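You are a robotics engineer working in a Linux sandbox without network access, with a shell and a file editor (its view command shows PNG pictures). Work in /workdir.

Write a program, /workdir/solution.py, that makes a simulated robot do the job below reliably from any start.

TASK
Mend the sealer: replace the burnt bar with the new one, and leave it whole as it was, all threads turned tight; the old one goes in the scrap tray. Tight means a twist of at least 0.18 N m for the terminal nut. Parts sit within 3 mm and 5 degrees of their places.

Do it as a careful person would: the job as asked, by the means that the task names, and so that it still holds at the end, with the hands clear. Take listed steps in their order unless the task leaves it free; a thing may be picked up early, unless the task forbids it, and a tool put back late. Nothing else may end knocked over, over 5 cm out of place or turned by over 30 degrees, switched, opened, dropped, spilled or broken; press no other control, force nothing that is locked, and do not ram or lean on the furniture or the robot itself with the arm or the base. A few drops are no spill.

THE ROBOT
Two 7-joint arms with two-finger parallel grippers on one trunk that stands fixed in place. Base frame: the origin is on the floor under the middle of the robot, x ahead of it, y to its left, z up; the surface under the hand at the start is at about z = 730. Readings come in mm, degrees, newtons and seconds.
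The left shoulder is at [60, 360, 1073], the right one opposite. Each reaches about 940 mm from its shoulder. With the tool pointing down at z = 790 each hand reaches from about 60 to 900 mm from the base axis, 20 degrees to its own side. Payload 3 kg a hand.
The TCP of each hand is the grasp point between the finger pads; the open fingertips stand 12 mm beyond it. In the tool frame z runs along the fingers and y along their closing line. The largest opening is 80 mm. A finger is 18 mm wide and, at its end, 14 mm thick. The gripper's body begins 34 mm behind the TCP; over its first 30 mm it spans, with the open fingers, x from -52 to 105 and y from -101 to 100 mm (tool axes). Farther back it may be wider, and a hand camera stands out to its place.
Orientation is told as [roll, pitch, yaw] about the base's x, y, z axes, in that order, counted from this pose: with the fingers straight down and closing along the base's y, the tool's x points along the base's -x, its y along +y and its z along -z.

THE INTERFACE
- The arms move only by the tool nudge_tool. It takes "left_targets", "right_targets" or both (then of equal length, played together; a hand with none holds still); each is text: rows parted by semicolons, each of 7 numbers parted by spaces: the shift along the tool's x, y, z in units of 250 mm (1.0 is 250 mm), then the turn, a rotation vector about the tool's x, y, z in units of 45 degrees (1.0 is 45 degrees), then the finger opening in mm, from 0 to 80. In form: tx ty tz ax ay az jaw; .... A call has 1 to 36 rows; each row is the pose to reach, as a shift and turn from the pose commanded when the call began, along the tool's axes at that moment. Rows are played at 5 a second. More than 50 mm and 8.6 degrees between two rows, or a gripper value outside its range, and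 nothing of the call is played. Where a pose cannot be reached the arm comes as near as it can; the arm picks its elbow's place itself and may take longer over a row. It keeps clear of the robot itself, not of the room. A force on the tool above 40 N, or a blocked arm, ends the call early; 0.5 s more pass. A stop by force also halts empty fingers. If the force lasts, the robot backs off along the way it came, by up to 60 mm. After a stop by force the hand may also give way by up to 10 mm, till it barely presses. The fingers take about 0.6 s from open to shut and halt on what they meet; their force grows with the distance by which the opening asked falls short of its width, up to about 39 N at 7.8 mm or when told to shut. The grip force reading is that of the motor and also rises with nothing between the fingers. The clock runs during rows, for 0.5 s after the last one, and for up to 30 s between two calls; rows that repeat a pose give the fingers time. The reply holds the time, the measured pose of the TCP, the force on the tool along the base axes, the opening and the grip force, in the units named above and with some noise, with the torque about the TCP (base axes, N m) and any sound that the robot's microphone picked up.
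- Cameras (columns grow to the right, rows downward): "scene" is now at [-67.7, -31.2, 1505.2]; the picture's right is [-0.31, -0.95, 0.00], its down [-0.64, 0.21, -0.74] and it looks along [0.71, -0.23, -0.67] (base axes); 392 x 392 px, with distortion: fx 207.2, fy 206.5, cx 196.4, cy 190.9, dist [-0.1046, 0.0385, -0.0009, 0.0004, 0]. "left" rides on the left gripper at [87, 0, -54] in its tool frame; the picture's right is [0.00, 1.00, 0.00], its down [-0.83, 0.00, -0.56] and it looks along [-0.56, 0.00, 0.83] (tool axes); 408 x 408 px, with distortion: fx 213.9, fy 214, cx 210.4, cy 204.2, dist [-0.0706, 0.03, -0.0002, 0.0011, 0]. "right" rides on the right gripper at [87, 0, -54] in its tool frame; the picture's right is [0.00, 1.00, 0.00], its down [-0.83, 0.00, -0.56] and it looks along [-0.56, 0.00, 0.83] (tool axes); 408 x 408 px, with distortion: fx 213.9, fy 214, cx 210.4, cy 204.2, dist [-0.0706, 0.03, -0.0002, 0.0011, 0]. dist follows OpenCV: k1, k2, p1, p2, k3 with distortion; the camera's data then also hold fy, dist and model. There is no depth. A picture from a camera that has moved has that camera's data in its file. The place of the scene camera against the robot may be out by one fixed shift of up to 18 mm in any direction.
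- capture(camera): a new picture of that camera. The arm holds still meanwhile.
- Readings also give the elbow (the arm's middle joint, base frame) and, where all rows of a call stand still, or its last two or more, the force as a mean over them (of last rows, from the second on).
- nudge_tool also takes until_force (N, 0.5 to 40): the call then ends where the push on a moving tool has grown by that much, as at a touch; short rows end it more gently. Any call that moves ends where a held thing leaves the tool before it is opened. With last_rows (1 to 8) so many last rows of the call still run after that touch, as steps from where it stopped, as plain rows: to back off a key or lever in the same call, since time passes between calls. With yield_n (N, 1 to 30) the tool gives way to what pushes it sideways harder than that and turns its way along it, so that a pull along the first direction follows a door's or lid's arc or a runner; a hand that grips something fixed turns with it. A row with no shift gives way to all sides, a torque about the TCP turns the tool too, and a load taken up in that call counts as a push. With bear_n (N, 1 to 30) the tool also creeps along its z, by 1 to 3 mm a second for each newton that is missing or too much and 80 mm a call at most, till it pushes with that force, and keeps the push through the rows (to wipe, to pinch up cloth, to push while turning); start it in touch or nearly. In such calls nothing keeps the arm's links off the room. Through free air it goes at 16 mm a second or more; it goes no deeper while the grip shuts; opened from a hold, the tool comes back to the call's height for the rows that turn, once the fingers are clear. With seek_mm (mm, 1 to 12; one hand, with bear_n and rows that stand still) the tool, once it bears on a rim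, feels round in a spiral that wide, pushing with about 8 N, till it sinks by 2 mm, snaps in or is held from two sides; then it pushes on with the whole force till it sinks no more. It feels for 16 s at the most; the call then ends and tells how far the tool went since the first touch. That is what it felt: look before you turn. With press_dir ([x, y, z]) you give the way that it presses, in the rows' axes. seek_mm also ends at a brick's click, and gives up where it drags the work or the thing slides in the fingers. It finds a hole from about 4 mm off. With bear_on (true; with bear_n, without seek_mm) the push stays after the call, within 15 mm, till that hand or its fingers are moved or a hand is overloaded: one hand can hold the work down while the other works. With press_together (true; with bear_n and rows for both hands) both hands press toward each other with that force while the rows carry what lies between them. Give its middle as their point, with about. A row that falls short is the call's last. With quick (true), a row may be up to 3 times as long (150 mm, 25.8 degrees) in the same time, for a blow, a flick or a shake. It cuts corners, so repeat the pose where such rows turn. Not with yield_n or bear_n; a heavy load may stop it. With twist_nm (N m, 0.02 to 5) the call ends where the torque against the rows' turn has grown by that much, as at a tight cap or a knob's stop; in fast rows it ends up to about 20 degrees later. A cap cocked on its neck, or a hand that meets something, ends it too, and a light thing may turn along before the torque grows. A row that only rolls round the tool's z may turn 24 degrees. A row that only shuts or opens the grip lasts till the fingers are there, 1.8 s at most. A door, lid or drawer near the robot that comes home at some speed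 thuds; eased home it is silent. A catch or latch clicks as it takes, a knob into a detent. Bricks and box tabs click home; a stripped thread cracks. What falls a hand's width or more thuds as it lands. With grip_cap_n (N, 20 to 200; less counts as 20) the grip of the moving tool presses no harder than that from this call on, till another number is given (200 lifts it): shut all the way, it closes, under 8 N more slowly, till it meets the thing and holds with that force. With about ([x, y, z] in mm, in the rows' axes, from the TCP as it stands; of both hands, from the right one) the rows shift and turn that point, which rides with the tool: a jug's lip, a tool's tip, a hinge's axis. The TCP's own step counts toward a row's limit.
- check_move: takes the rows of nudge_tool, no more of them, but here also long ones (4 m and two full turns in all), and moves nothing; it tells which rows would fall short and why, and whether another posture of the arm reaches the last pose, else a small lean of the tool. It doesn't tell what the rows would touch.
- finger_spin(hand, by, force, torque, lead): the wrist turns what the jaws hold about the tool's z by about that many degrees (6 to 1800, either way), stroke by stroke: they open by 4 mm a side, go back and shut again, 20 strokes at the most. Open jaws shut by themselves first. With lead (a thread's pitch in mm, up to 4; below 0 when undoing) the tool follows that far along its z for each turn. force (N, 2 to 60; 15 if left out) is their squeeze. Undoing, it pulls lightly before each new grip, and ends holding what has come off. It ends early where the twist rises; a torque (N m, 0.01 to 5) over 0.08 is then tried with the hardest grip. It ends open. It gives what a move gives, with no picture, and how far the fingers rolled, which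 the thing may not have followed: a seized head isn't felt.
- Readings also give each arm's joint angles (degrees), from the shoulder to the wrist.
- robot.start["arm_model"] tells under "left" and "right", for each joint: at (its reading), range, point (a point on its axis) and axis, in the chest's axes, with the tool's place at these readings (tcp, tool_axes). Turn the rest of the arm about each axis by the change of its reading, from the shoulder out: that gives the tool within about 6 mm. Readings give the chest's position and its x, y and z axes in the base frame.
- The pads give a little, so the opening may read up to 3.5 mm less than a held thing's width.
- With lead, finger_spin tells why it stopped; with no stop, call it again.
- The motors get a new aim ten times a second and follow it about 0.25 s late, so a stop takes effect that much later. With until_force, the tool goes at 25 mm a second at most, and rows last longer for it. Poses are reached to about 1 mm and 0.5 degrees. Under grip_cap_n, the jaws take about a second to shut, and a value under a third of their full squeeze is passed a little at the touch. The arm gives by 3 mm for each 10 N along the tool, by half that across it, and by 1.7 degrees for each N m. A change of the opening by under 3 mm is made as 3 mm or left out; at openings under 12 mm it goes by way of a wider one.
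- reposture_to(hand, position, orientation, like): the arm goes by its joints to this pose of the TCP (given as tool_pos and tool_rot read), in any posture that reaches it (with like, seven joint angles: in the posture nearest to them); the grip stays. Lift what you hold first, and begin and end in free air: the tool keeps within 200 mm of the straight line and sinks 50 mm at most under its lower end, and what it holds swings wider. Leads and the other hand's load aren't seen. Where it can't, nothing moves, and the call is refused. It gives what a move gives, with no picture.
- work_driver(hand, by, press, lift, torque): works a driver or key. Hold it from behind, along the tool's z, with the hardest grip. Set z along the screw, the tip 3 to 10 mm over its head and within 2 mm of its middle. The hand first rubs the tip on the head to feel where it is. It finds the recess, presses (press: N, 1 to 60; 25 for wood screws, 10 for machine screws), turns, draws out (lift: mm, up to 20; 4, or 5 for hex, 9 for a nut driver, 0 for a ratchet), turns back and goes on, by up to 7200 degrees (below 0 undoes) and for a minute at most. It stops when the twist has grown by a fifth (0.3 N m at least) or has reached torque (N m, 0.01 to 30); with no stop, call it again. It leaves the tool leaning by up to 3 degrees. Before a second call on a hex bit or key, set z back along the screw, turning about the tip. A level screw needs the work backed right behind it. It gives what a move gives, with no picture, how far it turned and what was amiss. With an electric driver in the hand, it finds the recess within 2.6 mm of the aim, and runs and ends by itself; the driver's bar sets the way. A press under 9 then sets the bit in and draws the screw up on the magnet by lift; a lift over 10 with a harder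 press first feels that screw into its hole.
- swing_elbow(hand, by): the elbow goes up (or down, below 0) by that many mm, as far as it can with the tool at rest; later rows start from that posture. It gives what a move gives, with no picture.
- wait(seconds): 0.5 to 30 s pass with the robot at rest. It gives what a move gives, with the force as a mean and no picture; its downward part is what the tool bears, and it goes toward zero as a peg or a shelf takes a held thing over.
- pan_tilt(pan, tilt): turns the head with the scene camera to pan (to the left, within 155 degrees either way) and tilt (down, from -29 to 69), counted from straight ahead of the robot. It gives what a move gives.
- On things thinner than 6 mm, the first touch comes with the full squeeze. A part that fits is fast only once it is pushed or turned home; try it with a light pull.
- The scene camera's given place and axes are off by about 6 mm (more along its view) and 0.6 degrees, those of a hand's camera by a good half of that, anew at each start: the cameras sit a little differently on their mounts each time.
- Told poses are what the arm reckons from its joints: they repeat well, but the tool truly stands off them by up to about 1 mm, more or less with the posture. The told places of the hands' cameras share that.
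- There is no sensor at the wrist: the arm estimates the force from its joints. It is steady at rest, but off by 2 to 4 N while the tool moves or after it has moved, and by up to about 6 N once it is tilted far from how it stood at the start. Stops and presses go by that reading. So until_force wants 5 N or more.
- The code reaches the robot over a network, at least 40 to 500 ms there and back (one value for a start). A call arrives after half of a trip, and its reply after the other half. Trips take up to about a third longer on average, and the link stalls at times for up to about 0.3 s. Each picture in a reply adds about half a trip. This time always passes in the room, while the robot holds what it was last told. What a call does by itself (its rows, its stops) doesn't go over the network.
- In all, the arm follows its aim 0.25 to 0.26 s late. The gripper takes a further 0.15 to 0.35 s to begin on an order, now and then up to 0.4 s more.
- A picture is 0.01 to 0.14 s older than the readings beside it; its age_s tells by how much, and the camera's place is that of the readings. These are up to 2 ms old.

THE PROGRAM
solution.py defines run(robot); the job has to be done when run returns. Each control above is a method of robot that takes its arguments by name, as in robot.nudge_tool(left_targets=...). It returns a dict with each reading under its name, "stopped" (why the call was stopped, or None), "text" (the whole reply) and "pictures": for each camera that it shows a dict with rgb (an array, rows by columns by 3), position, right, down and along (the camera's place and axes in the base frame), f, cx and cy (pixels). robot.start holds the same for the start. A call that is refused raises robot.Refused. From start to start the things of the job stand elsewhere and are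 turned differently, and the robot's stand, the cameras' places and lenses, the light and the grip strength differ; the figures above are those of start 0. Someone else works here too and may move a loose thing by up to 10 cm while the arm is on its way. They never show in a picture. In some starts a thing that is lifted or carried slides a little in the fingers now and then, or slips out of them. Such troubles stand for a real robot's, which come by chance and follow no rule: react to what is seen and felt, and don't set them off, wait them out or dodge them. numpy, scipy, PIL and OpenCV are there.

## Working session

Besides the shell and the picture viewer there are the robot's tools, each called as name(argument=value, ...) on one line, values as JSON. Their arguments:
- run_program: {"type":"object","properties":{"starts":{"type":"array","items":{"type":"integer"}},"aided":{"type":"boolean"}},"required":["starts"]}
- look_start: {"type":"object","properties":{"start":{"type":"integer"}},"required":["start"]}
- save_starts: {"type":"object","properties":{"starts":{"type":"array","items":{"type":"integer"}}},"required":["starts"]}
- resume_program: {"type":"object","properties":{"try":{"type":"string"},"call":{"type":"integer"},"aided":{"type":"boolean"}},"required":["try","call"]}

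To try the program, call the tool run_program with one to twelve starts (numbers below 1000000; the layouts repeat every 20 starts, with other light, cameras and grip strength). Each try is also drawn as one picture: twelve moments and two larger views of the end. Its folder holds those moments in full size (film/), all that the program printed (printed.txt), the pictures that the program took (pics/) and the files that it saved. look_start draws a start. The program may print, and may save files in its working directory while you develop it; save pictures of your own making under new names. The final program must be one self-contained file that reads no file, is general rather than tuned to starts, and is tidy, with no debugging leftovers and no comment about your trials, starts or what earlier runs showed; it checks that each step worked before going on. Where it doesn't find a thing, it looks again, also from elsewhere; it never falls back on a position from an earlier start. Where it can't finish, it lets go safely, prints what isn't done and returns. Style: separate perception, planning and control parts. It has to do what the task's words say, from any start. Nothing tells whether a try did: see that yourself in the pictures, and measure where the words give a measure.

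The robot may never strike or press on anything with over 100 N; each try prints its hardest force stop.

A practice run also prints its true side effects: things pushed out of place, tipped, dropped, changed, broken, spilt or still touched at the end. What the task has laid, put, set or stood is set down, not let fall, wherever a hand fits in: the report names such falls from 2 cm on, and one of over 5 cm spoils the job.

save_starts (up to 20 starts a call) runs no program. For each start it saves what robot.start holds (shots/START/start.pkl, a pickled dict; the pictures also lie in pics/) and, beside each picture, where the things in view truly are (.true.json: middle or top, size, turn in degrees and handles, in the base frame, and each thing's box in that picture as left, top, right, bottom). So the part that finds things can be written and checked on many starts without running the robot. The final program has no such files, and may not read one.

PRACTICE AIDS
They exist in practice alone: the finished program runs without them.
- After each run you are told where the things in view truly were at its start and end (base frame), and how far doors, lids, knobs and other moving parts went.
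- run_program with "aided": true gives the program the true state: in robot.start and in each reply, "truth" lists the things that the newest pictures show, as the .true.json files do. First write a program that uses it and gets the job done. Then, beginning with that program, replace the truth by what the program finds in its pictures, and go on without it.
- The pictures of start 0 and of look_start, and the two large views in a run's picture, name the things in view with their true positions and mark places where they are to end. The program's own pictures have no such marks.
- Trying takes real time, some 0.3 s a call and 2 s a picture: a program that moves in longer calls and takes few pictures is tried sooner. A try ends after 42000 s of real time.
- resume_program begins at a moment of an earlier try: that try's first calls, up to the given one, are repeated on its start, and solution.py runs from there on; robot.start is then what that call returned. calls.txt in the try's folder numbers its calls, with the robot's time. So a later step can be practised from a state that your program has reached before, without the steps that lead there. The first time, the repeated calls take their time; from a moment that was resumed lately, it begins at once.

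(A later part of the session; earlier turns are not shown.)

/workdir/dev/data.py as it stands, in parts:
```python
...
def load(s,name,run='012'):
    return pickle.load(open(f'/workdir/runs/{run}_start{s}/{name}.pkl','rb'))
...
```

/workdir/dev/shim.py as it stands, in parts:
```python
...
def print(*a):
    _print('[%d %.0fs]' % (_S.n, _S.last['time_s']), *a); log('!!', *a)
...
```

```bash
cd /workdir; cat dev/shim.py dev/data.py; sed -n 14,60p dev/common.py; echo ------; cat /tmp/a7.py; echo -----; cat /tmp/a6.py; echo ----; cat /tmp/x3.py; echo; cat /tmp/t9.py; ls runs
```

```text
# ---- development only
import pickle as _pickle, traceback as _tb, sys as _sys
np.set_printoptions(precision=2, suppress=True, linewidth=220)
_print = print
def _fmt(x):
    if isinstance(x, (float, np.floating)): return '%.2f' % x
    if isinstance(x, (tuple, list)): return '(' + ' '.join(_fmt(y) for y in x) + ')'
    return str(x)
def log(*a): _print('   #', *[_fmt(x) for x in a], file=_S.log, flush=True)
def print(*a):
    _print('[%d %.0fs]' % (_S.n, _S.last['time_s']), *a); log('!!', *a)
class _Spy:
    def __init__(s, robot):
        s._r = robot; s.start = robot.start; s.Refused = robot.Refused; s.n = 0; s.log = open('trace.txt', 'w'); s.job = None; s.last = robot.start; s.hook = None
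    def __getattr__(s, name):
        f = getattr(s._r, name)
        def call(**kw):
            fr = _sys._getframe(1); names = []
            while fr is not None and len(names) < 9:
                if fr.f_code.co_name not in ('play', 'move', 'call', 'run', '_run', 'mend', 'attempt', '<listcomp>', '<genexpr>', '<module>') and fr.f_code.co_filename == call.__code__.co_filename: names.append(fr.f_code.co_name)
                fr = fr.f_back
            if s.hook and name == 'nudge_tool': kw = s.hook(kw, names) or kw
            r = f(**kw)
            if name == 'check_move': return r
            s.n += 1; full = r
            if name == 'capture': r = dict(s.last, **{k: r.get(k) for k in ('pictures', 'truth', 'stopped')}, text='')
            s.last = r
            opt = {k: v for k, v in kw.items() if 'targets' not in k}
            st = (r.get('stopped') or '').split('; the comm')[0][-70:]
            known = ('time_s', 'left_', 'right_', 'chest', 'head pan', 'right joints', 'left joints', 'stopped')
            x = [l[:200] for l in r['text'].split('\n') if l and not l.startswith(known)]
            _print(s.n, '%.1f' % r['time_s'], name[:5], '<'.join(names[:4]), opt or '', r['right_tool_pos'], r['right_tool_rot'], 'F', r['right_force'], 'T', r['right_ft_torque'][2], 'w', r['right_width'], st, x or '', file=s.log, flush=True)
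            if name == 'capture':
                j = s.job; P = lambda p: p and (p.place, p.axes); ro, pi, ya = r['right_tool_rot']
                _pickle.dump(dict(pic=r['pictures'][kw['camera']], p=np.array(r['right_tool_pos']), R=hand_axes(ya, ro, pi),
                                  w=r['right_width'], truth=r.get('truth'), corr=j and P(j.hand.correction), table=j and j.bench.table,
                                  sealer=j and P(j.bench.sealer), who=names, tray=j and P(j.bench.tray), rest=j and P(j.bench.rest), mounted=j and set(j.bench.mounted),
                                  loose=j and {k: P(v) for k, v in j.bench.loose.items()}, load=j and j.arm.load, in_hand=j and P(j.arm.in_hand)), open('c%03d.pkl' % s.n, 'wb'))
            return full
        return call
_run = run
_init = Job.__init__
def _spy_init(self, robot):
    _init(self, robot); robot.job = self
Job.__init__ = _spy_init
def run(robot):
    global _S
    _S = _Spy(robot)
    try:
        globals().get('_experiment', _run)(_S)
    except Exception:
        print(_tb.format_exc()[-330:]); log(_tb.format_exc())
import pickle,numpy as np,cv2,sys,glob,json,os
STARTS=[4,5,6,7,8,9,10,11,12,13,15,17]
def load(s,name,run='012'):
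    return pickle.load(open(f'/workdir/runs/{run}_start{s}/{name}.pkl','rb'))
def truth(d,name): return [t for t in d['truth'] or [] if t['name']==name]
def mont(ims,cols,out,sc=1):
    ims=[cv2.resize(i,None,fx=sc,fy=sc,interpolation=cv2.INTER_CUBIC) if sc!=1 else i for i in ims]
    ims=[np.dstack([i]*3) if i.ndim==2 else i for i in ims]
    H=max(i.shape[0] for i in ims);W=max(i.shape[1] for i in ims)
    ims=[np.pad(i,((0,H-i.shape[0]),(0,W-i.shape[1]),(0,0))) for i in ims]
    while len(ims)%cols: ims.append(ims[0]*0)
    cv2.imwrite(out,np.vstack([np.hstack(ims[i:i+cols]) for i in range(0,len(ims),cols)]).clip(0,255).astype(np.uint8)[:,:,::-1])
    return im
def C(run,n):
    d=pickle.load(open(f'/workdir/runs/{run}/c{n:03d}.pkl','rb'))
    corr=Pose(*d['corr']) if d['corr'] else NO_CHANGE
    hand=d['pic']['rgb'].shape[0]>400
    v=View(d['pic'],corr,Pose(d['p'],d['R']) if hand else None,d['w']); v.rgb=d['pic']['rgb']; v.d=d; v.table=d['table']; v.S=Pose(*d['sealer']) if d['sealer'] else None; v.who=d['who']
    return v
def caps(run): return sorted(int(os.path.basename(f)[1:-4]) for f in glob.glob(f'/workdir/runs/{run}/c[0-9]*.pkl'))
------
exec(open('/workdir/dev/common.py').read())
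def log(*a): print('   #',*[np.round(x,2) if isinstance(x,(float,np.floating)) else x for x in a])
def bench(v):
    B=Bench(); d=v.d; B.table=d['table']; B.sealer=v.S; B.tray=d['tray'] and Pose(*d['tray']); B.rest=d['rest'] and Pose(*d['rest']); B.mounted=set(d['mounted']); B.loose={k:Pose(*x) for k,x in d['loose'].items()}; return B
def corners(B,name): return [f.to_outer((h+4)*np.array(list(itertools.product((-1,1),repeat=3)))) for f,h in B.boxes(name)]
if __name__=='__main__':
  for run,after,name in (('024_start20',140,OLD_BAR),('021_start28',133,NEW_BAR),('021_start20',109,OLD_BAR),('021_start26',110,OLD_BAR),('021_start21',182,NEW_BAR),('021_start22',20,OLD_BAR)):
    ns=[n for n in caps(run) if n>after and ('survey' in C(run,n).who or '_stands' in C(run,n).who)][:3]
    views=[C(run,n) for n in ns]; B=bench(views[0]); mid=B.sealer.place+150*B.front
    print(run,name,[t['centre'] for t in truth(views[1].d,name)])
    f=find_taped_bar(views,name,B.table,mid,400)
    g=find_bare_bar([v.without(corners(B,name)) for v in views],name,B.table,mid,400)
  n20=[n for n in caps('024_start20') if n>140]
  for n in n20[-2:]:
    f=fit_bar([C('024_start20',n)],OLD_BAR,Pose([409,20,744],spin(91.5)),730.5); print(f and (f.place,f.axes[:,2]))
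  v=C('021_start20',119); f=fit_bar([v],OLD_BAR,Pose(*v.d['loose'][OLD_BAR]),730.5); print(f and (f.place,f.axes[:,2]))
-----
exec(open('/tmp/a5.py').read().split("if __name__")[0])
import time
def show(views,frame):
    out=[]
    for v in views:
        im=cv2.resize((255*(v.rgb/255.)**.6).astype(np.uint8),None,fx=3,fy=3,interpolation=cv2.INTER_CUBIC)
        for p in v.project(frame.to_outer(NUT_SHAPE)): cv2.circle(im,tuple(((p+.5)*3).astype(int).tolist()),1,(0,255,0),-1)
        c=((v.project([frame.place])[0]+.5)*3).astype(int).clip(110,1110); out.append(im[c[1]-110:c[1]+110,c[0]-110:c[0]+110])
    return out
if __name__=='__main__':
  ims=[]
  n20=[n for n in caps('024_start20') if n>140]
  for run,ns,c in (('018_start5',(3,5,7),(621,-260)),('017_start9',(3,5,7),(602,-439)),('024_start20',n20[3:6],(438,-196)),('024_start20',n20[6:9],(347,-46)),('024_start20',n20[3:6],(400,-236))):
    views=[L(run,n) for n in ns]; t=time.time()
    s,f=match_nut(views,np.array([c[0]+5,c[1]-6,730.]),21); print(run,'%.2f'%s,f.to_outer([0,0,-7.5]),f.axes[:,2],'%.1fs'%(time.time()-t), locate_ring(views,at_height(c,745)))
    ims+=show(views,f)
  mont(ims,6,'v/a.png')
  for run,ns in (('018_start5',(1,)),('017_start9',(1,)),('024_start20',n20[:3]),('021_start21',[n for n in caps('021_start21') if n>182][:3]),('021_start28',[n for n in caps('021_start28') if n>133][:3])):
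    views=[L(run,n) for n in ns]; t=time.time()
    print(run,[(round(float(s),2),*p[:2].astype(int).tolist()) for s,p in find_dark_spots(views,740,(520,-170),330)][:14],'%.1fs'%(time.time()-t))
----

def _views(job, tag, centre, stands):
    for k, (shift, yaw, pitch) in enumerate(stands):
        try:
            job.hand.look(hand_at(centre + shift, yaw, 0, pitch), 80.0); log('VIEW', tag, k, _S.n)
        except Setback as e: print(tag, k, e)
def _nutviews(job, name):
    c = at_height(job.bench.loose[name].place, job.bench.table)
    _views(job, name, c, [(np.array([40 * np.cos(np.radians(a)), 40 * np.sin(np.radians(a)), 75]), a, 0) for a in (-60, 0, 60)] )
def _stands(job, tag):
    for along, out, yaw, pitch in SURVEY_ROUNDS[0]:
        job.hand.look(job.surveyor.over_sealer(along, 290, yaw, out, pitch), 80.0); log('VIEW', tag, _S.n)
def _tumble(job, name, frame, yaw):
    bench, arm, hand = job.bench, job.arm, job.hand
    bench.loose[name] = frame
    fake = Pose(frame.to_outer([0, 0, -5]) - 5 * UP, turn([180, 0, 0]))
    g = None
    for g in nut_grips(frame, 0):
        a = hand_angles(g.tool)
        if abs(a[2] + 30) < 1 and g.width > 20 and abs(wrap(a[0] - yaw)) < 100 and (abs(frame.axes[2, 2]) > .7 or g.tool.axes[:, 0] @ frame.axes[:, 2] < 0):
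            way = [g.tool.backed(d) for d in (0, 12, 30)]
            if bench.room(way, finger_points(g.opening), name) > 1.2 and bench.room(way, HAND_BODY, name) > 4: break
    else:
        print('no grip'); return frame
    hand.take(name, g)
    true_in = arm.in_hand
    rim = arm.in_hand.to_outer([0, 0, -5])
    want = hand_axes(0, 0, 48).T
    arm.in_hand = Pose(rim + 5 * want[:, 2], want)
    tool = bench.parking(name, arm.in_hand, 44, arm.aim.place)
    arm.in_hand = true_in
    tool = tool.raised(bench.table - np.vstack([(tool @ true_in).to_outer(NUT_SHAPE), tool.to_outer(finger_points(44))])[:, 2].min())
    hand.set_down(tool, 44., 7)
    f = bench.loose[name]; ax = f.axes[:, 2]; c = f.to_outer([0, 0, -5])
    print(name, 'released axis', ax, c)
    if abs(ax[2]) < .7:
        return Pose(at_height(c, bench.table + 13.5), spin(heading(ax)) @ turn([0, 90, 0])).backed(-5)
    return Pose(at_height(c, bench.table), turn([180, 0, 0]))
def _experiment(robot):
    job = Job(robot); arm, bench, hand = job.arm, job.bench, job.hand
    job.helper.arm.move(LEFT_ASIDE, step=30.0)
    job.get_ready()
    for k in (0, 1): job.attempt(job.take_off_nut, k)
    job.lift_old_bar()
    arm.in_hand = arm.in_hand.turned([180, 0, 0], (0, 0, -5))
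    job.turn_over()
    bench.loose[OLD_BAR] = bench.aligned(bench.loose[OLD_BAR])
    print('old', bench.loose[OLD_BAR].place, bench.loose[OLD_BAR].tilt, bench.loose[OLD_BAR].yaw)
    for k in (0, 1):
        f = Pose(at_height(bench.loose[NUTS[k]].place, bench.table + 15), np.eye(3))
        for _ in range(k + 1):
            f = _tumble(job, NUTS[k], f, 90 * _)
        bench.loose[NUTS[k]] = f
    _stands(job, 'survey')
    for k in (0, 1): _nutviews(job, NUTS[k])
    c = at_height(bench.loose[OLD_BAR].place, bench.table)
    _views(job, 'oldbar', c, [(np.array([dx, 40, 90]), 90, 0) for dx in (-30, 30)])

exec(open('/workdir/dev/common.py').read())
import time
def layout(s):
    T={}
    for f in glob.glob(f'/workdir/shots/{s}/pics/*.true.json'):
        for t in json.load(open(f))['things']: T.setdefault(t['name'],t)
    B=Bench(); B.sealer=Pose(at_height(np.array(T['bag sealer']['centre'][:2])+[3,36],794),spin(90))
    t=T['scrap tray']; B.tray=Pose(at_height(t['centre'],752),spin(t['yaw']+180))
    t=T['new bar']; bar=Pose(at_height(t['centre'],752),spin(t['yaw']+180)); B.rest=bar.raised(-10); B.loose[NEW_BAR]=bar
    return B
def OS(B,along,h,yaw,out=0,pitch=0): return hand_at(B.sealer.to_outer([along,0,h-BED_TOP])+out*B.front,heading(-B.front)+yaw,0,pitch)
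if __name__=='__main__':
  for s in range(20):
    B=layout(s); t0=time.time(); out=[]; E=np.vstack([HAND_BODY,finger_points(60)])
    def R(a,b,pts):
        w=B.route(a,b,pts); out.append('X' if w is None else str(len(w))+('' if len(w)==1 else '+%d'%(w[0].place[2]-max(a.place[2],b.place[2]))))
    seq=[OS(B,0,300,0,175),OS(B,0,NUT_TOP+80,0),OS(B,100,NUT_TOP+35,0),OS(B,-13,NUT_TOP+45,90),OS(B,100,NUT_TOP+35,90),OS(B,100,NUT_TOP+5,90),OS(B,100,NUT_TOP+5,-30),OS(B,13,NUT_TOP+45,-80),OS(B,-100,NUT_TOP+5,-75),OS(B,25,126,-85),OS(B,-25,126,90),OS(B,-130,290,0,170,10),OS(B,110,290,0,170,10),OS(B,0,290,0,70,25),hand_at(B.stud(0,NUT_TOP+27.6),B.stroke_range(0)[1])]
    if s<2:
        for a,b in zip(seq,seq[1:]): R(a,b,E)
    ih=hand_at(-UP,0).inverse(); N=np.vstack([HAND_BODY,finger_points(27),ih.to_outer(NUT_SHAPE)]); out.append('|')
    for k in (0,1):
        B.mounted.remove(NUTS[k]); a=hand_at(B.stud(k,NUT_TOP+18.6),B.nut_yaw(k)); f=B.parking(NUTS[k],a.place); R(a,(f@ih.inverse()).raised(15),N); B.loose[NUTS[k]]=f
        R((f@ih.inverse()).raised(30),OS(B,25,126,-85),E)
    B.mounted.remove(OLD_BAR); ih=hand_at(3.8*UP,0).inverse(); t=B.tray_release(ih); P=np.vstack([HAND_BODY,finger_points(24),ih.to_outer(BAR_SHAPE)]); out.append('|')
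    st=t.raised(70).shifted(-45*B.sealer.axes[:,0]); R(B.sealer.raised(41)@ih.inverse(),st,P); R(st,t.raised(21),P)
    bar=B.loose.pop(NEW_BAR); g=B.bar_grip(NEW_BAR,bar); ih=g.inverse()@bar; P=np.vstack([HAND_BODY,finger_points(24),ih.to_outer(BAR_SHAPE)]); R(g.raised(12),B.sealer.raised(42)@ih.inverse(),P)
    print(s,' '.join(out),'%.1fs'%(time.time()-t0))
002_start0
003_start0
004_start0
005_start0
006_start0
007_start0
008_start0
009_start0
010_start0
011_start0
012_start10
012_start11
012_start12
012_start13
012_start15
012_start17
012_start4
012_start5
012_start6
012_start7
012_start8
012_start9
013_start0
013_start1
013_start9
014_start0
015_start1
015_start13
015_start17
015_start19
015_start3
015_start5
015_start8
015_start9
016_start1
017_start9
018_start5
019_start1
020_start13
020_start17
020_start3
020_start5
021_start20
021_start21
021_start22
021_start24
021_start26
021_start27
021_start28
021_start29
021_start30
021_start31
021_start32
021_start33
022_start21
023_start22
024_start20
024_start22
```

```bash
cd /workdir; ls runs/024*/ | head -30; nproc; cat runs/024_start20/printed.txt 2>/dev/null | head -50; ls shots | head -30
```

```text
runs/024_start20/:
c002.pkl
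c004.pkl
c006.pkl
c008.pkl
c010.pkl
c012.pkl
c019.pkl
c021.pkl
c023.pkl
c025.pkl
c027.pkl
c029.pkl
c031.pkl
c033.pkl
c035.pkl
c038.pkl
c040.pkl
c054.pkl
c056.pkl
c067.pkl
c069.pkl
c082.pkl
c084.pkl
c094.pkl
c096.pkl
c146.pkl
c148.pkl
c150.pkl
c152.pkl
2
[118 417s] old [406.33  23.93 741.25] 0.2239187008269244 90.3471241277611
[128 441s] inner nut released axis [-0.    0.95  0.31] [ 438.05 -196.2   745.59]
[136 462s] outer nut released axis [-0.01  0.95  0.31] [346.36 -46.34 745.43]
[144 481s] outer nut released axis [ 0.    0.31 -0.95] [347.47 -46.55 743.99]
0
1
10
11
12
13
14
15
16
17
18
19
2
3
4
5
6
7
8
9
```

View /workdir/start0/pics/000_scene.png

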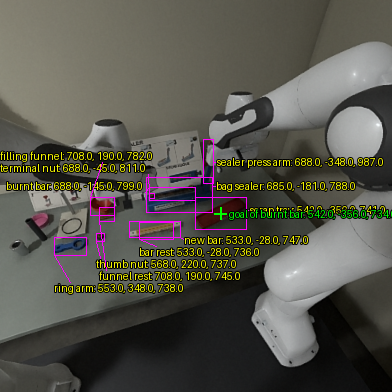

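```bash
cd /workdir; python3 /tmp/a7.py; for s in 20 21 26 28 32; do echo == $s; grep -n -A1 -B2 '!!' runs/021_start$s/trace.txt | cut -c1-230 | head -12; done
```

```text
024_start20 burnt bar []
   # bar burnt bar [0.47 0.45 0.29 0.26 0.23] (array([ 815.34, -252.06,  787.41]), 98.02022844424927, 4.03558045778475) [0.16 0.31]
   # bare bar burnt bar 0.28 [407.22  21.85 744.4 ] 93.0
021_start28 new bar [[530.0, -137.0, 742.0]]
   # bar new bar [0.19 0.17 0.14 0.12 0.11] None [0. 0.]
   # bare bar new bar 0.69 [ 528.06 -138.42  756.7 ] 84.0
021_start20 burnt bar [[562.0, -225.0, 748.0]]
   # bar burnt bar [0.73 0.72 0.51 0.37 0.24] (array([ 563.39, -228.58,  750.06]), 103.53585392567452, 14.911928880374727) [0.91 0.84]
   # bare bar burnt bar 0.61 [ 567.5  -247.24  756.4 ] 102.0
021_start26 burnt bar [[688.0, -146.0, 799.0]]
   # bar burnt bar [0.73 0.53 0.5  0.34 0.26] (array([ 688.98, -144.5 ,  796.65]), 90.21549163873036, 26.577501610774075) [0.71 0.92]
   # bare bar burnt bar 0.21 [689.84 235.65 756.3 ] 75.0
021_start21 new bar [[688.0, -146.0, 799.0]]
   # bar new bar [0.9  0.6  0.55 0.36 0.3 ] (array([ 687.55, -145.99,  802.87]), 90.28566774991052, 1.2725353962117099) [1. 1.]
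   # bare bar new bar 0.27 [ 560.23 -249.88  744.1 ] 84.0
021_start22 burnt bar [[688.0, -145.0, 799.0]]
   # bar burnt bar [0.66 0.51 0.48 0.31 0.25] (array([ 686.77, -144.73,  802.11]), 89.8981547602283, 8.363981617509587) [0.68 0.93]
   # bare bar burnt bar 0.37 [570.59 -82.12 744.9 ] 72.0
   # taped [-6.51  1.23 11.6 ] 90.39 0.92 [0.33 0.4 ] 0.01
   # bare 24.0 [-3.61  6.92 -1.99] 89.83 4.53 [0.92 0.7 ]
(array([406.03,  26.46, 732.04]), array([ 0.06, -0.05, -1.  ]))
   # taped [ 0.02  5.94 -4.37] 89.12 9.97 [0.33 0.22] 0.02
   # bare 24.0 [-1.43 -0.68 -1.11] 90.11 1.12 [0.75 0.62]
(array([407.76,  19.27, 732.89]), array([ 0.02, -0.  , -1.  ]))
   # taped [ -1.32  -1.95 -12.17] 104.1 17.23 [0.   0.28] 0.27
   # bare 24.0 [ 0.91 -3.78  3.12] 102.61 8.07 [0.42 0.65]
(array([ 562.41, -231.34,  745.25]), array([-0.14,  0.01, -0.99]))
== 20
124-108 377.1 nudge feel<lift_old_bar<scrap_old_bar {'until_force': 10.0} [687.2, -145.1, 839.8] [-0.1, -0.3, 89.8] F [1.0, -0.1, -0.3] T -0.07 w 23.2  
125-109 382.4 nudge travel<look<look_past_load<lay_in_tray  [555.6, -236.3, 847.4] [-0.2, -0.1, 103.8] F [0.7, 1.2, 2.8] T -0.01 w 0.0 stopped in row 22 (right hand): the held thing left the tool 
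126:   # !! Setback: the burnt bar slipped out of the fingers.
127-110 384.0 nudge set_opening<clear_hand  [555.6, -236.1, 847.8] [-0.1, -0.1, 103.8] F [0.7, 1.1, 3.0] T 0.0 w 44.2  
--
142-119 404.8 captu look<fetch_bar<scrap_old_bar {'camera': 'right'} [555.6, -196.7, 798.3] [-4.6, -5.0, 103.9] F [1.0, 1.1, 1.5] T 0.11 w 40.0  
143-   # bar at [ 563.18 -228.34  761.41] 103.10 8.48 0.00
144:   # !! Setback: the burnt bar is not where it was.
145-120 407.3 nudge set_opening<clear_hand  [555.8, -197.1, 798.2] [-4.1, -5.3, 103.6] F [0.5, 1.3, 0.7] T 0.16 w 44.0  
--
160-129 429.2 captu look<fetch_bar<scrap_old_bar {'camera': 'right'} [555.7, -196.5, 795.7] [-8.1, -5.0, 104.1] F [2.4, -0.3, 2.7] T 0.15 w 40.0  
161-   # bar at [ 562.53 -227.04  760.81] 103.06 8.49 0.00
== 21
219-181 576.0 nudge fetch_nut<fit_nut  [528.9, -44.4, 755.7] [0.1, 0.0, 0.3] F [0.4, -0.3, -0.4] T -0.19 w 27.2  
220-182 579.7 nudge travel<look<set_nut_on_stud<fit_nut  [563.2, -43.9, 848.1] [0.0, 0.2, 0.3] F [-0.1, -1.9, 0.8] T 0.02 w 17.1 stopped in row 13 (right hand): the held thing left the tool ['heard: thud']
221:   # !! Setback: the outer nut slipped out of the fingers.
222-183 581.5 nudge set_opening<clear_hand  [563.1, -43.9, 848.3] [0.0, 0.1, 0.3] F [-0.1, -0.7, 0.4] T -0.04 w 43.7  
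--
255-   # bar burnt bar [0.76 0.64 0.49 0.48 0.49] ([ 496.92 -310.57  740.9 ] 84.88 3.11) 0.90
256-   # rings ([ 576.73 -365.38  745.1 ] [543.73 -44.38 745.1 ])
257:   # !! tion.py", line 1247, in mend
258-    self.attempt(self.fit_nut, k)
== 26
125-109 381.6 nudge set_opening<grip<lift_old_bar<scrap_old_bar  [687.7, -143.7, 808.0] [0.0, 0.0, 90.1] F [1.5, -0.5, -0.2] T 0.59 w 23.5  
126-110 383.8 nudge feel<lift_old_bar<scrap_old_bar {'until_force': 10.0} [687.7, -144.6, 831.4] [0.0, 0.0, 90.1] F [-0.3, -1.8, -1.5] T 0.09 w 0.0 stopped in row 9 (right hand): the held thing left the tool 
127:   # !! Setback: the burnt bar slipped out of the fingers.
128-111 385.3 nudge set_opening<clear_hand  [687.6, -144.7, 831.3] [0.1, 0.0, 90.1] F [-0.2, -1.8, -1.7] T 0.11 w 44.6  
--
140-   # bar new bar [0.78 0.83 0.57 0.31 0.23] ([515.12 -59.77 752.57] 104.93 0.41) 0.98
141-   # rings ([ 478.84 -184.85  745.3 ] [579.34 -43.85 745.3 ])
142:   # !! 33, in attempt
143-    return step(*arguments)
== 28
159-   # bar in hand [0.34 0.06 1.44] [-0.28  0.4   0.18] 1.00
160-133 473.1 nudge travel<thread_bar_on_studs<fit_new_bar  [527.4, -139.0, 846.0] [0.1, -0.7, 92.9] F [0.3, -1.7, 0.0] T -0.03 w 0.0 stopped in row 13 (right hand): the held thing left the tool ['heard: thud']
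161:   # !! Setback: the new bar slipped out of the fingers.
162-134 475.1 nudge set_opening<clear_hand  [527.3, -139.0, 846.1] [-0.1, -0.7, 92.9] F [0.0, -1.8, 0.1] T -0.04 w 44.3  
--
179-145 502.1 captu look<measure_sealer<fit_new_bar {'camera': 'right'} [688.4, -170.6, 856.8] [-0.1, 0.2, 90.4] F [1.0, -2.6, 0.8] T 0.18 w 59.9  
180-   # bed [-0.2  -0.74] -0.14 [ 687.86 -146.61  794.7 ] 0.58 0.94
181:   # !! e 1233, in attempt
182-    return step(*arguments)
== 32
329-288 715.0 nudge travel<look<fetch_nut<fit_nut  [528.4, -94.6, 773.0] [0.0, -0.1, -0.1] F [0.0, 0.5, -0.9] T 0.13 w 44.0  
330-289 715.0 captu look<fetch_nut<fit_nut {'camera': 'right'} [528.4, -94.6, 773.0] [0.0, -0.1, -0.1] F [0.0, 0.5, -0.9] T 0.13 w 44.0  
331:   # !! Setback: the inner nut is not where it was.
332-290 716.6 nudge set_opening<clear_hand  [528.4, -95.0, 773.0] [0.0, -0.1, -0.1] F [-0.2, 0.1, -0.8] T 0.13 w 44.0  
--
350-302 749.5 nudge travel<look<fetch_nut<fit_nut  [528.3, -94.8, 773.2] [0.1, 0.1, -0.1] F [1.4, -0.2, 0.0] T 0.13 w 44.0  
351-303 749.5 captu look<fetch_nut<fit_nut {'camera': 'right'} [528.3, -94.8, 773.2] [0.1, 0.1, -0.1] F [1.4, -0.2, 0.0] T 0.13 w 44.0  
352:   # !! Setback: the inner nut is not where it was.
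353-304 751.1 nudge set_opening<clear_hand  [528.4, -95.0, 773.5] [0.1, 0.0, -0.1] F [1.3, -0.3, 0.1] T 0.13 w 44.0  
--
371-316 783.7 nudge travel<look<fetch_nut<fit_nut  [528.4, -94.9, 773.0] [-0.1, 0.0, -0.1] F [0.4, 0.9, 0.0] T 0.03 w 44.0  
372-317 783.7 captu look<fetch_nut<fit_nut {'camera': 'right'} [528.4, -94.9, 773.0] [-0.1, 0.0, -0.1] F [0.4, 0.9, 0.0] T 0.03 w 44.0  
```

```bash
cd /workdir; python3 - <<'E'
import json,glob,numpy as np,collections
D=collections.defaultdict(list)
for s in range(20):
    T={}
    for f in glob.glob(f'shots/{s}/pics/*.true.json'):
        for t in json.load(open(f))['things']: T.setdefault(t['name'],t)
    c=np.array(T['bag sealer']['centre'][:2])+[3,36]
    for n,t in T.items():
        if 'centre' in t: D[n].append([*(np.array(t['centre'][:2])-c),t['centre'][2]+t['size'][2]/2-730,*t['size'][:2]])
for n,v in D.items():
    v=np.array(v); print(n,len(v),v.min(0).round(),v.max(0).round())
E
grep -n 'out of reach' runs/02[23]*/trace.txt | cut -c1-330 | head -8; ls runs/021_start20 | grep -v '^c[0-9]'; tail -5 runs/021_start20/calls.txt | cut -c1-200
```

```text
calls.txt
film
film.png
pics
printed.txt
solution.py
trace.txt
155 491.8 s capture
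156 493.8 s nudge_tool
157 494.0 s capture
158 503.4 s nudge_tool
159 503.5 s captureTraceback (most recent call last):
  File "<stdin>", line 9, in <module>
KeyError: 'size'
```

```bash
cd /workdir; python3 - <<'E'
import json,glob,numpy as np,collections
D=collections.defaultdict(list)
for s in range(20):
    T={}
    for f in glob.glob(f'shots/{s}/pics/*.true.json'):
        for t in json.load(open(f))['things']: T.setdefault(t['name'],t)
    if s==0: print(T['thumb nut'])
    c=np.array(T['bag sealer']['centre'][:2])+[3,36]
    for n,t in T.items():
        if 'centre' in t: D[n].append([*(np.array(t['centre'][:2])-c),t['centre'][2]-730])
for n,v in D.items():
    v=np.array(v); print(n,len(v),v.min(0).round(),v.max(0).round())
E
grep -l 'out of reach' runs/02*/trace.txt; grep -h -i 'reach' runs/02[234]*/trace.txt | cut -c1-330 | head -8
```

```text
{'name': 'thumb nut', 'centre': [568.0, 220.0, 737.0], 'size': [32.0, 30.0, 15.0], 'yaw': -90.0, 'tilt': 0, 'foot_top_z': [730.0, 745.0], 'box': [96, 233, 104, 241]}
new bar 20 [-221.   -5.   17.] [-93. 144.  17.]
terminal nut 20 [  0. 100.  81.] [  0. 100.  81.]
burnt bar 20 [ 0.  0. 69.] [ 0.  0. 69.]
sealer press arm 20 [   0. -203.  257.] [   0. -203.  257.]
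bar rest 20 [-221.   -5.    6.] [-93. 144.   6.]
scrap tray 20 [-191. -220.   11.] [-114. -140.   11.]
thumb nut 20 [-120.  365.    7.] [-120.  365.    7.]
filling funnel 18 [ 20. 335.  52.] [ 20. 335.  52.]
bag sealer 20 [ -3. -36.  58.] [ -3. -36.  58.]
funnel rest 16 [ 20. 335.  15.] [ 20. 335.  15.]
ring arm 14 [-135.  492.    8.] [-135.  493.    8.]
filling stand base 11 [  0. 495.  89.] [  0. 495.  89.]
filling stand leaflet 1 [239. 495. 133.] [239. 495. 133.]
sealer leaflet 8 [ 162. -136.  133.] [214.  43. 133.]
spacer sleeve 2 [-55. 620.  67.] [-55. 620.  67.]
runs/024_start22/trace.txt
   # 480 -420 180 0 48 right hand would fall short: row 4 (row 4: joint 2, 5 at its end (1 is at the shoulder); short by 20.0 mm and 1.0 degrees; no clear posture reaches the last pose from here; it does with the tool turned by [10.0, 0.0, 11.0] degrees about the base axes)
   # 520 60 45 0 48 right hand would fall short: row 4 (row 4: the arm is stretched; short by 54.0 mm and 0.0 degrees; no clear posture reaches the last pose from here; it does with the tool turned by [25.0, -5.0, -16.0] degrees about the base axes)
   # 620 -20 0 0 48 right hand would fall short: row 3, 4 (row 3: the arm is stretched; short by 1.0 mm and 3.0 degrees; no clear posture reaches the last pose from here; it does with the tool turned by [14.0, -21.0, -16.0] degrees about the base axes)
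   # 620 -20 45 0 48 right hand would fall short: row 3, 4 (row 3: the arm is stretched; short by 0.0 mm and 8.0 degrees; no clear posture reaches the last pose from here; it does with the tool turned by [21.0, -21.0, 0.0] degrees about the base axes)
129 442.2 nudge travel<set_down<_tumble<_experiment  [450.8, -143.3, 762.2] [0.0, -5.9, 30.9] F [-0.8, 0.6, 1.1] T 0.04 w 26.8  ['right hand out of reach, approached as far as the arm can: row 8 (row 8: joint 6, 7 at its end (1 is at the shoulder); short by 3.0 mm and 7.0 degrees)']
130 443.3 nudge feel<set_down<_tumble<_experiment {'until_force': 6.0} [448.1, -144.0, 760.7] [0.1, -4.8, 33.3] F [0.0, 0.0, 0.5] T 0.02 w 26.8  ['right hand out of reach, approached as far as the arm can: row 2 (row 2: joint 6, 7 at its end (1 is at the shoulder); short by 2.0 mm and 4.0 degrees)']
```

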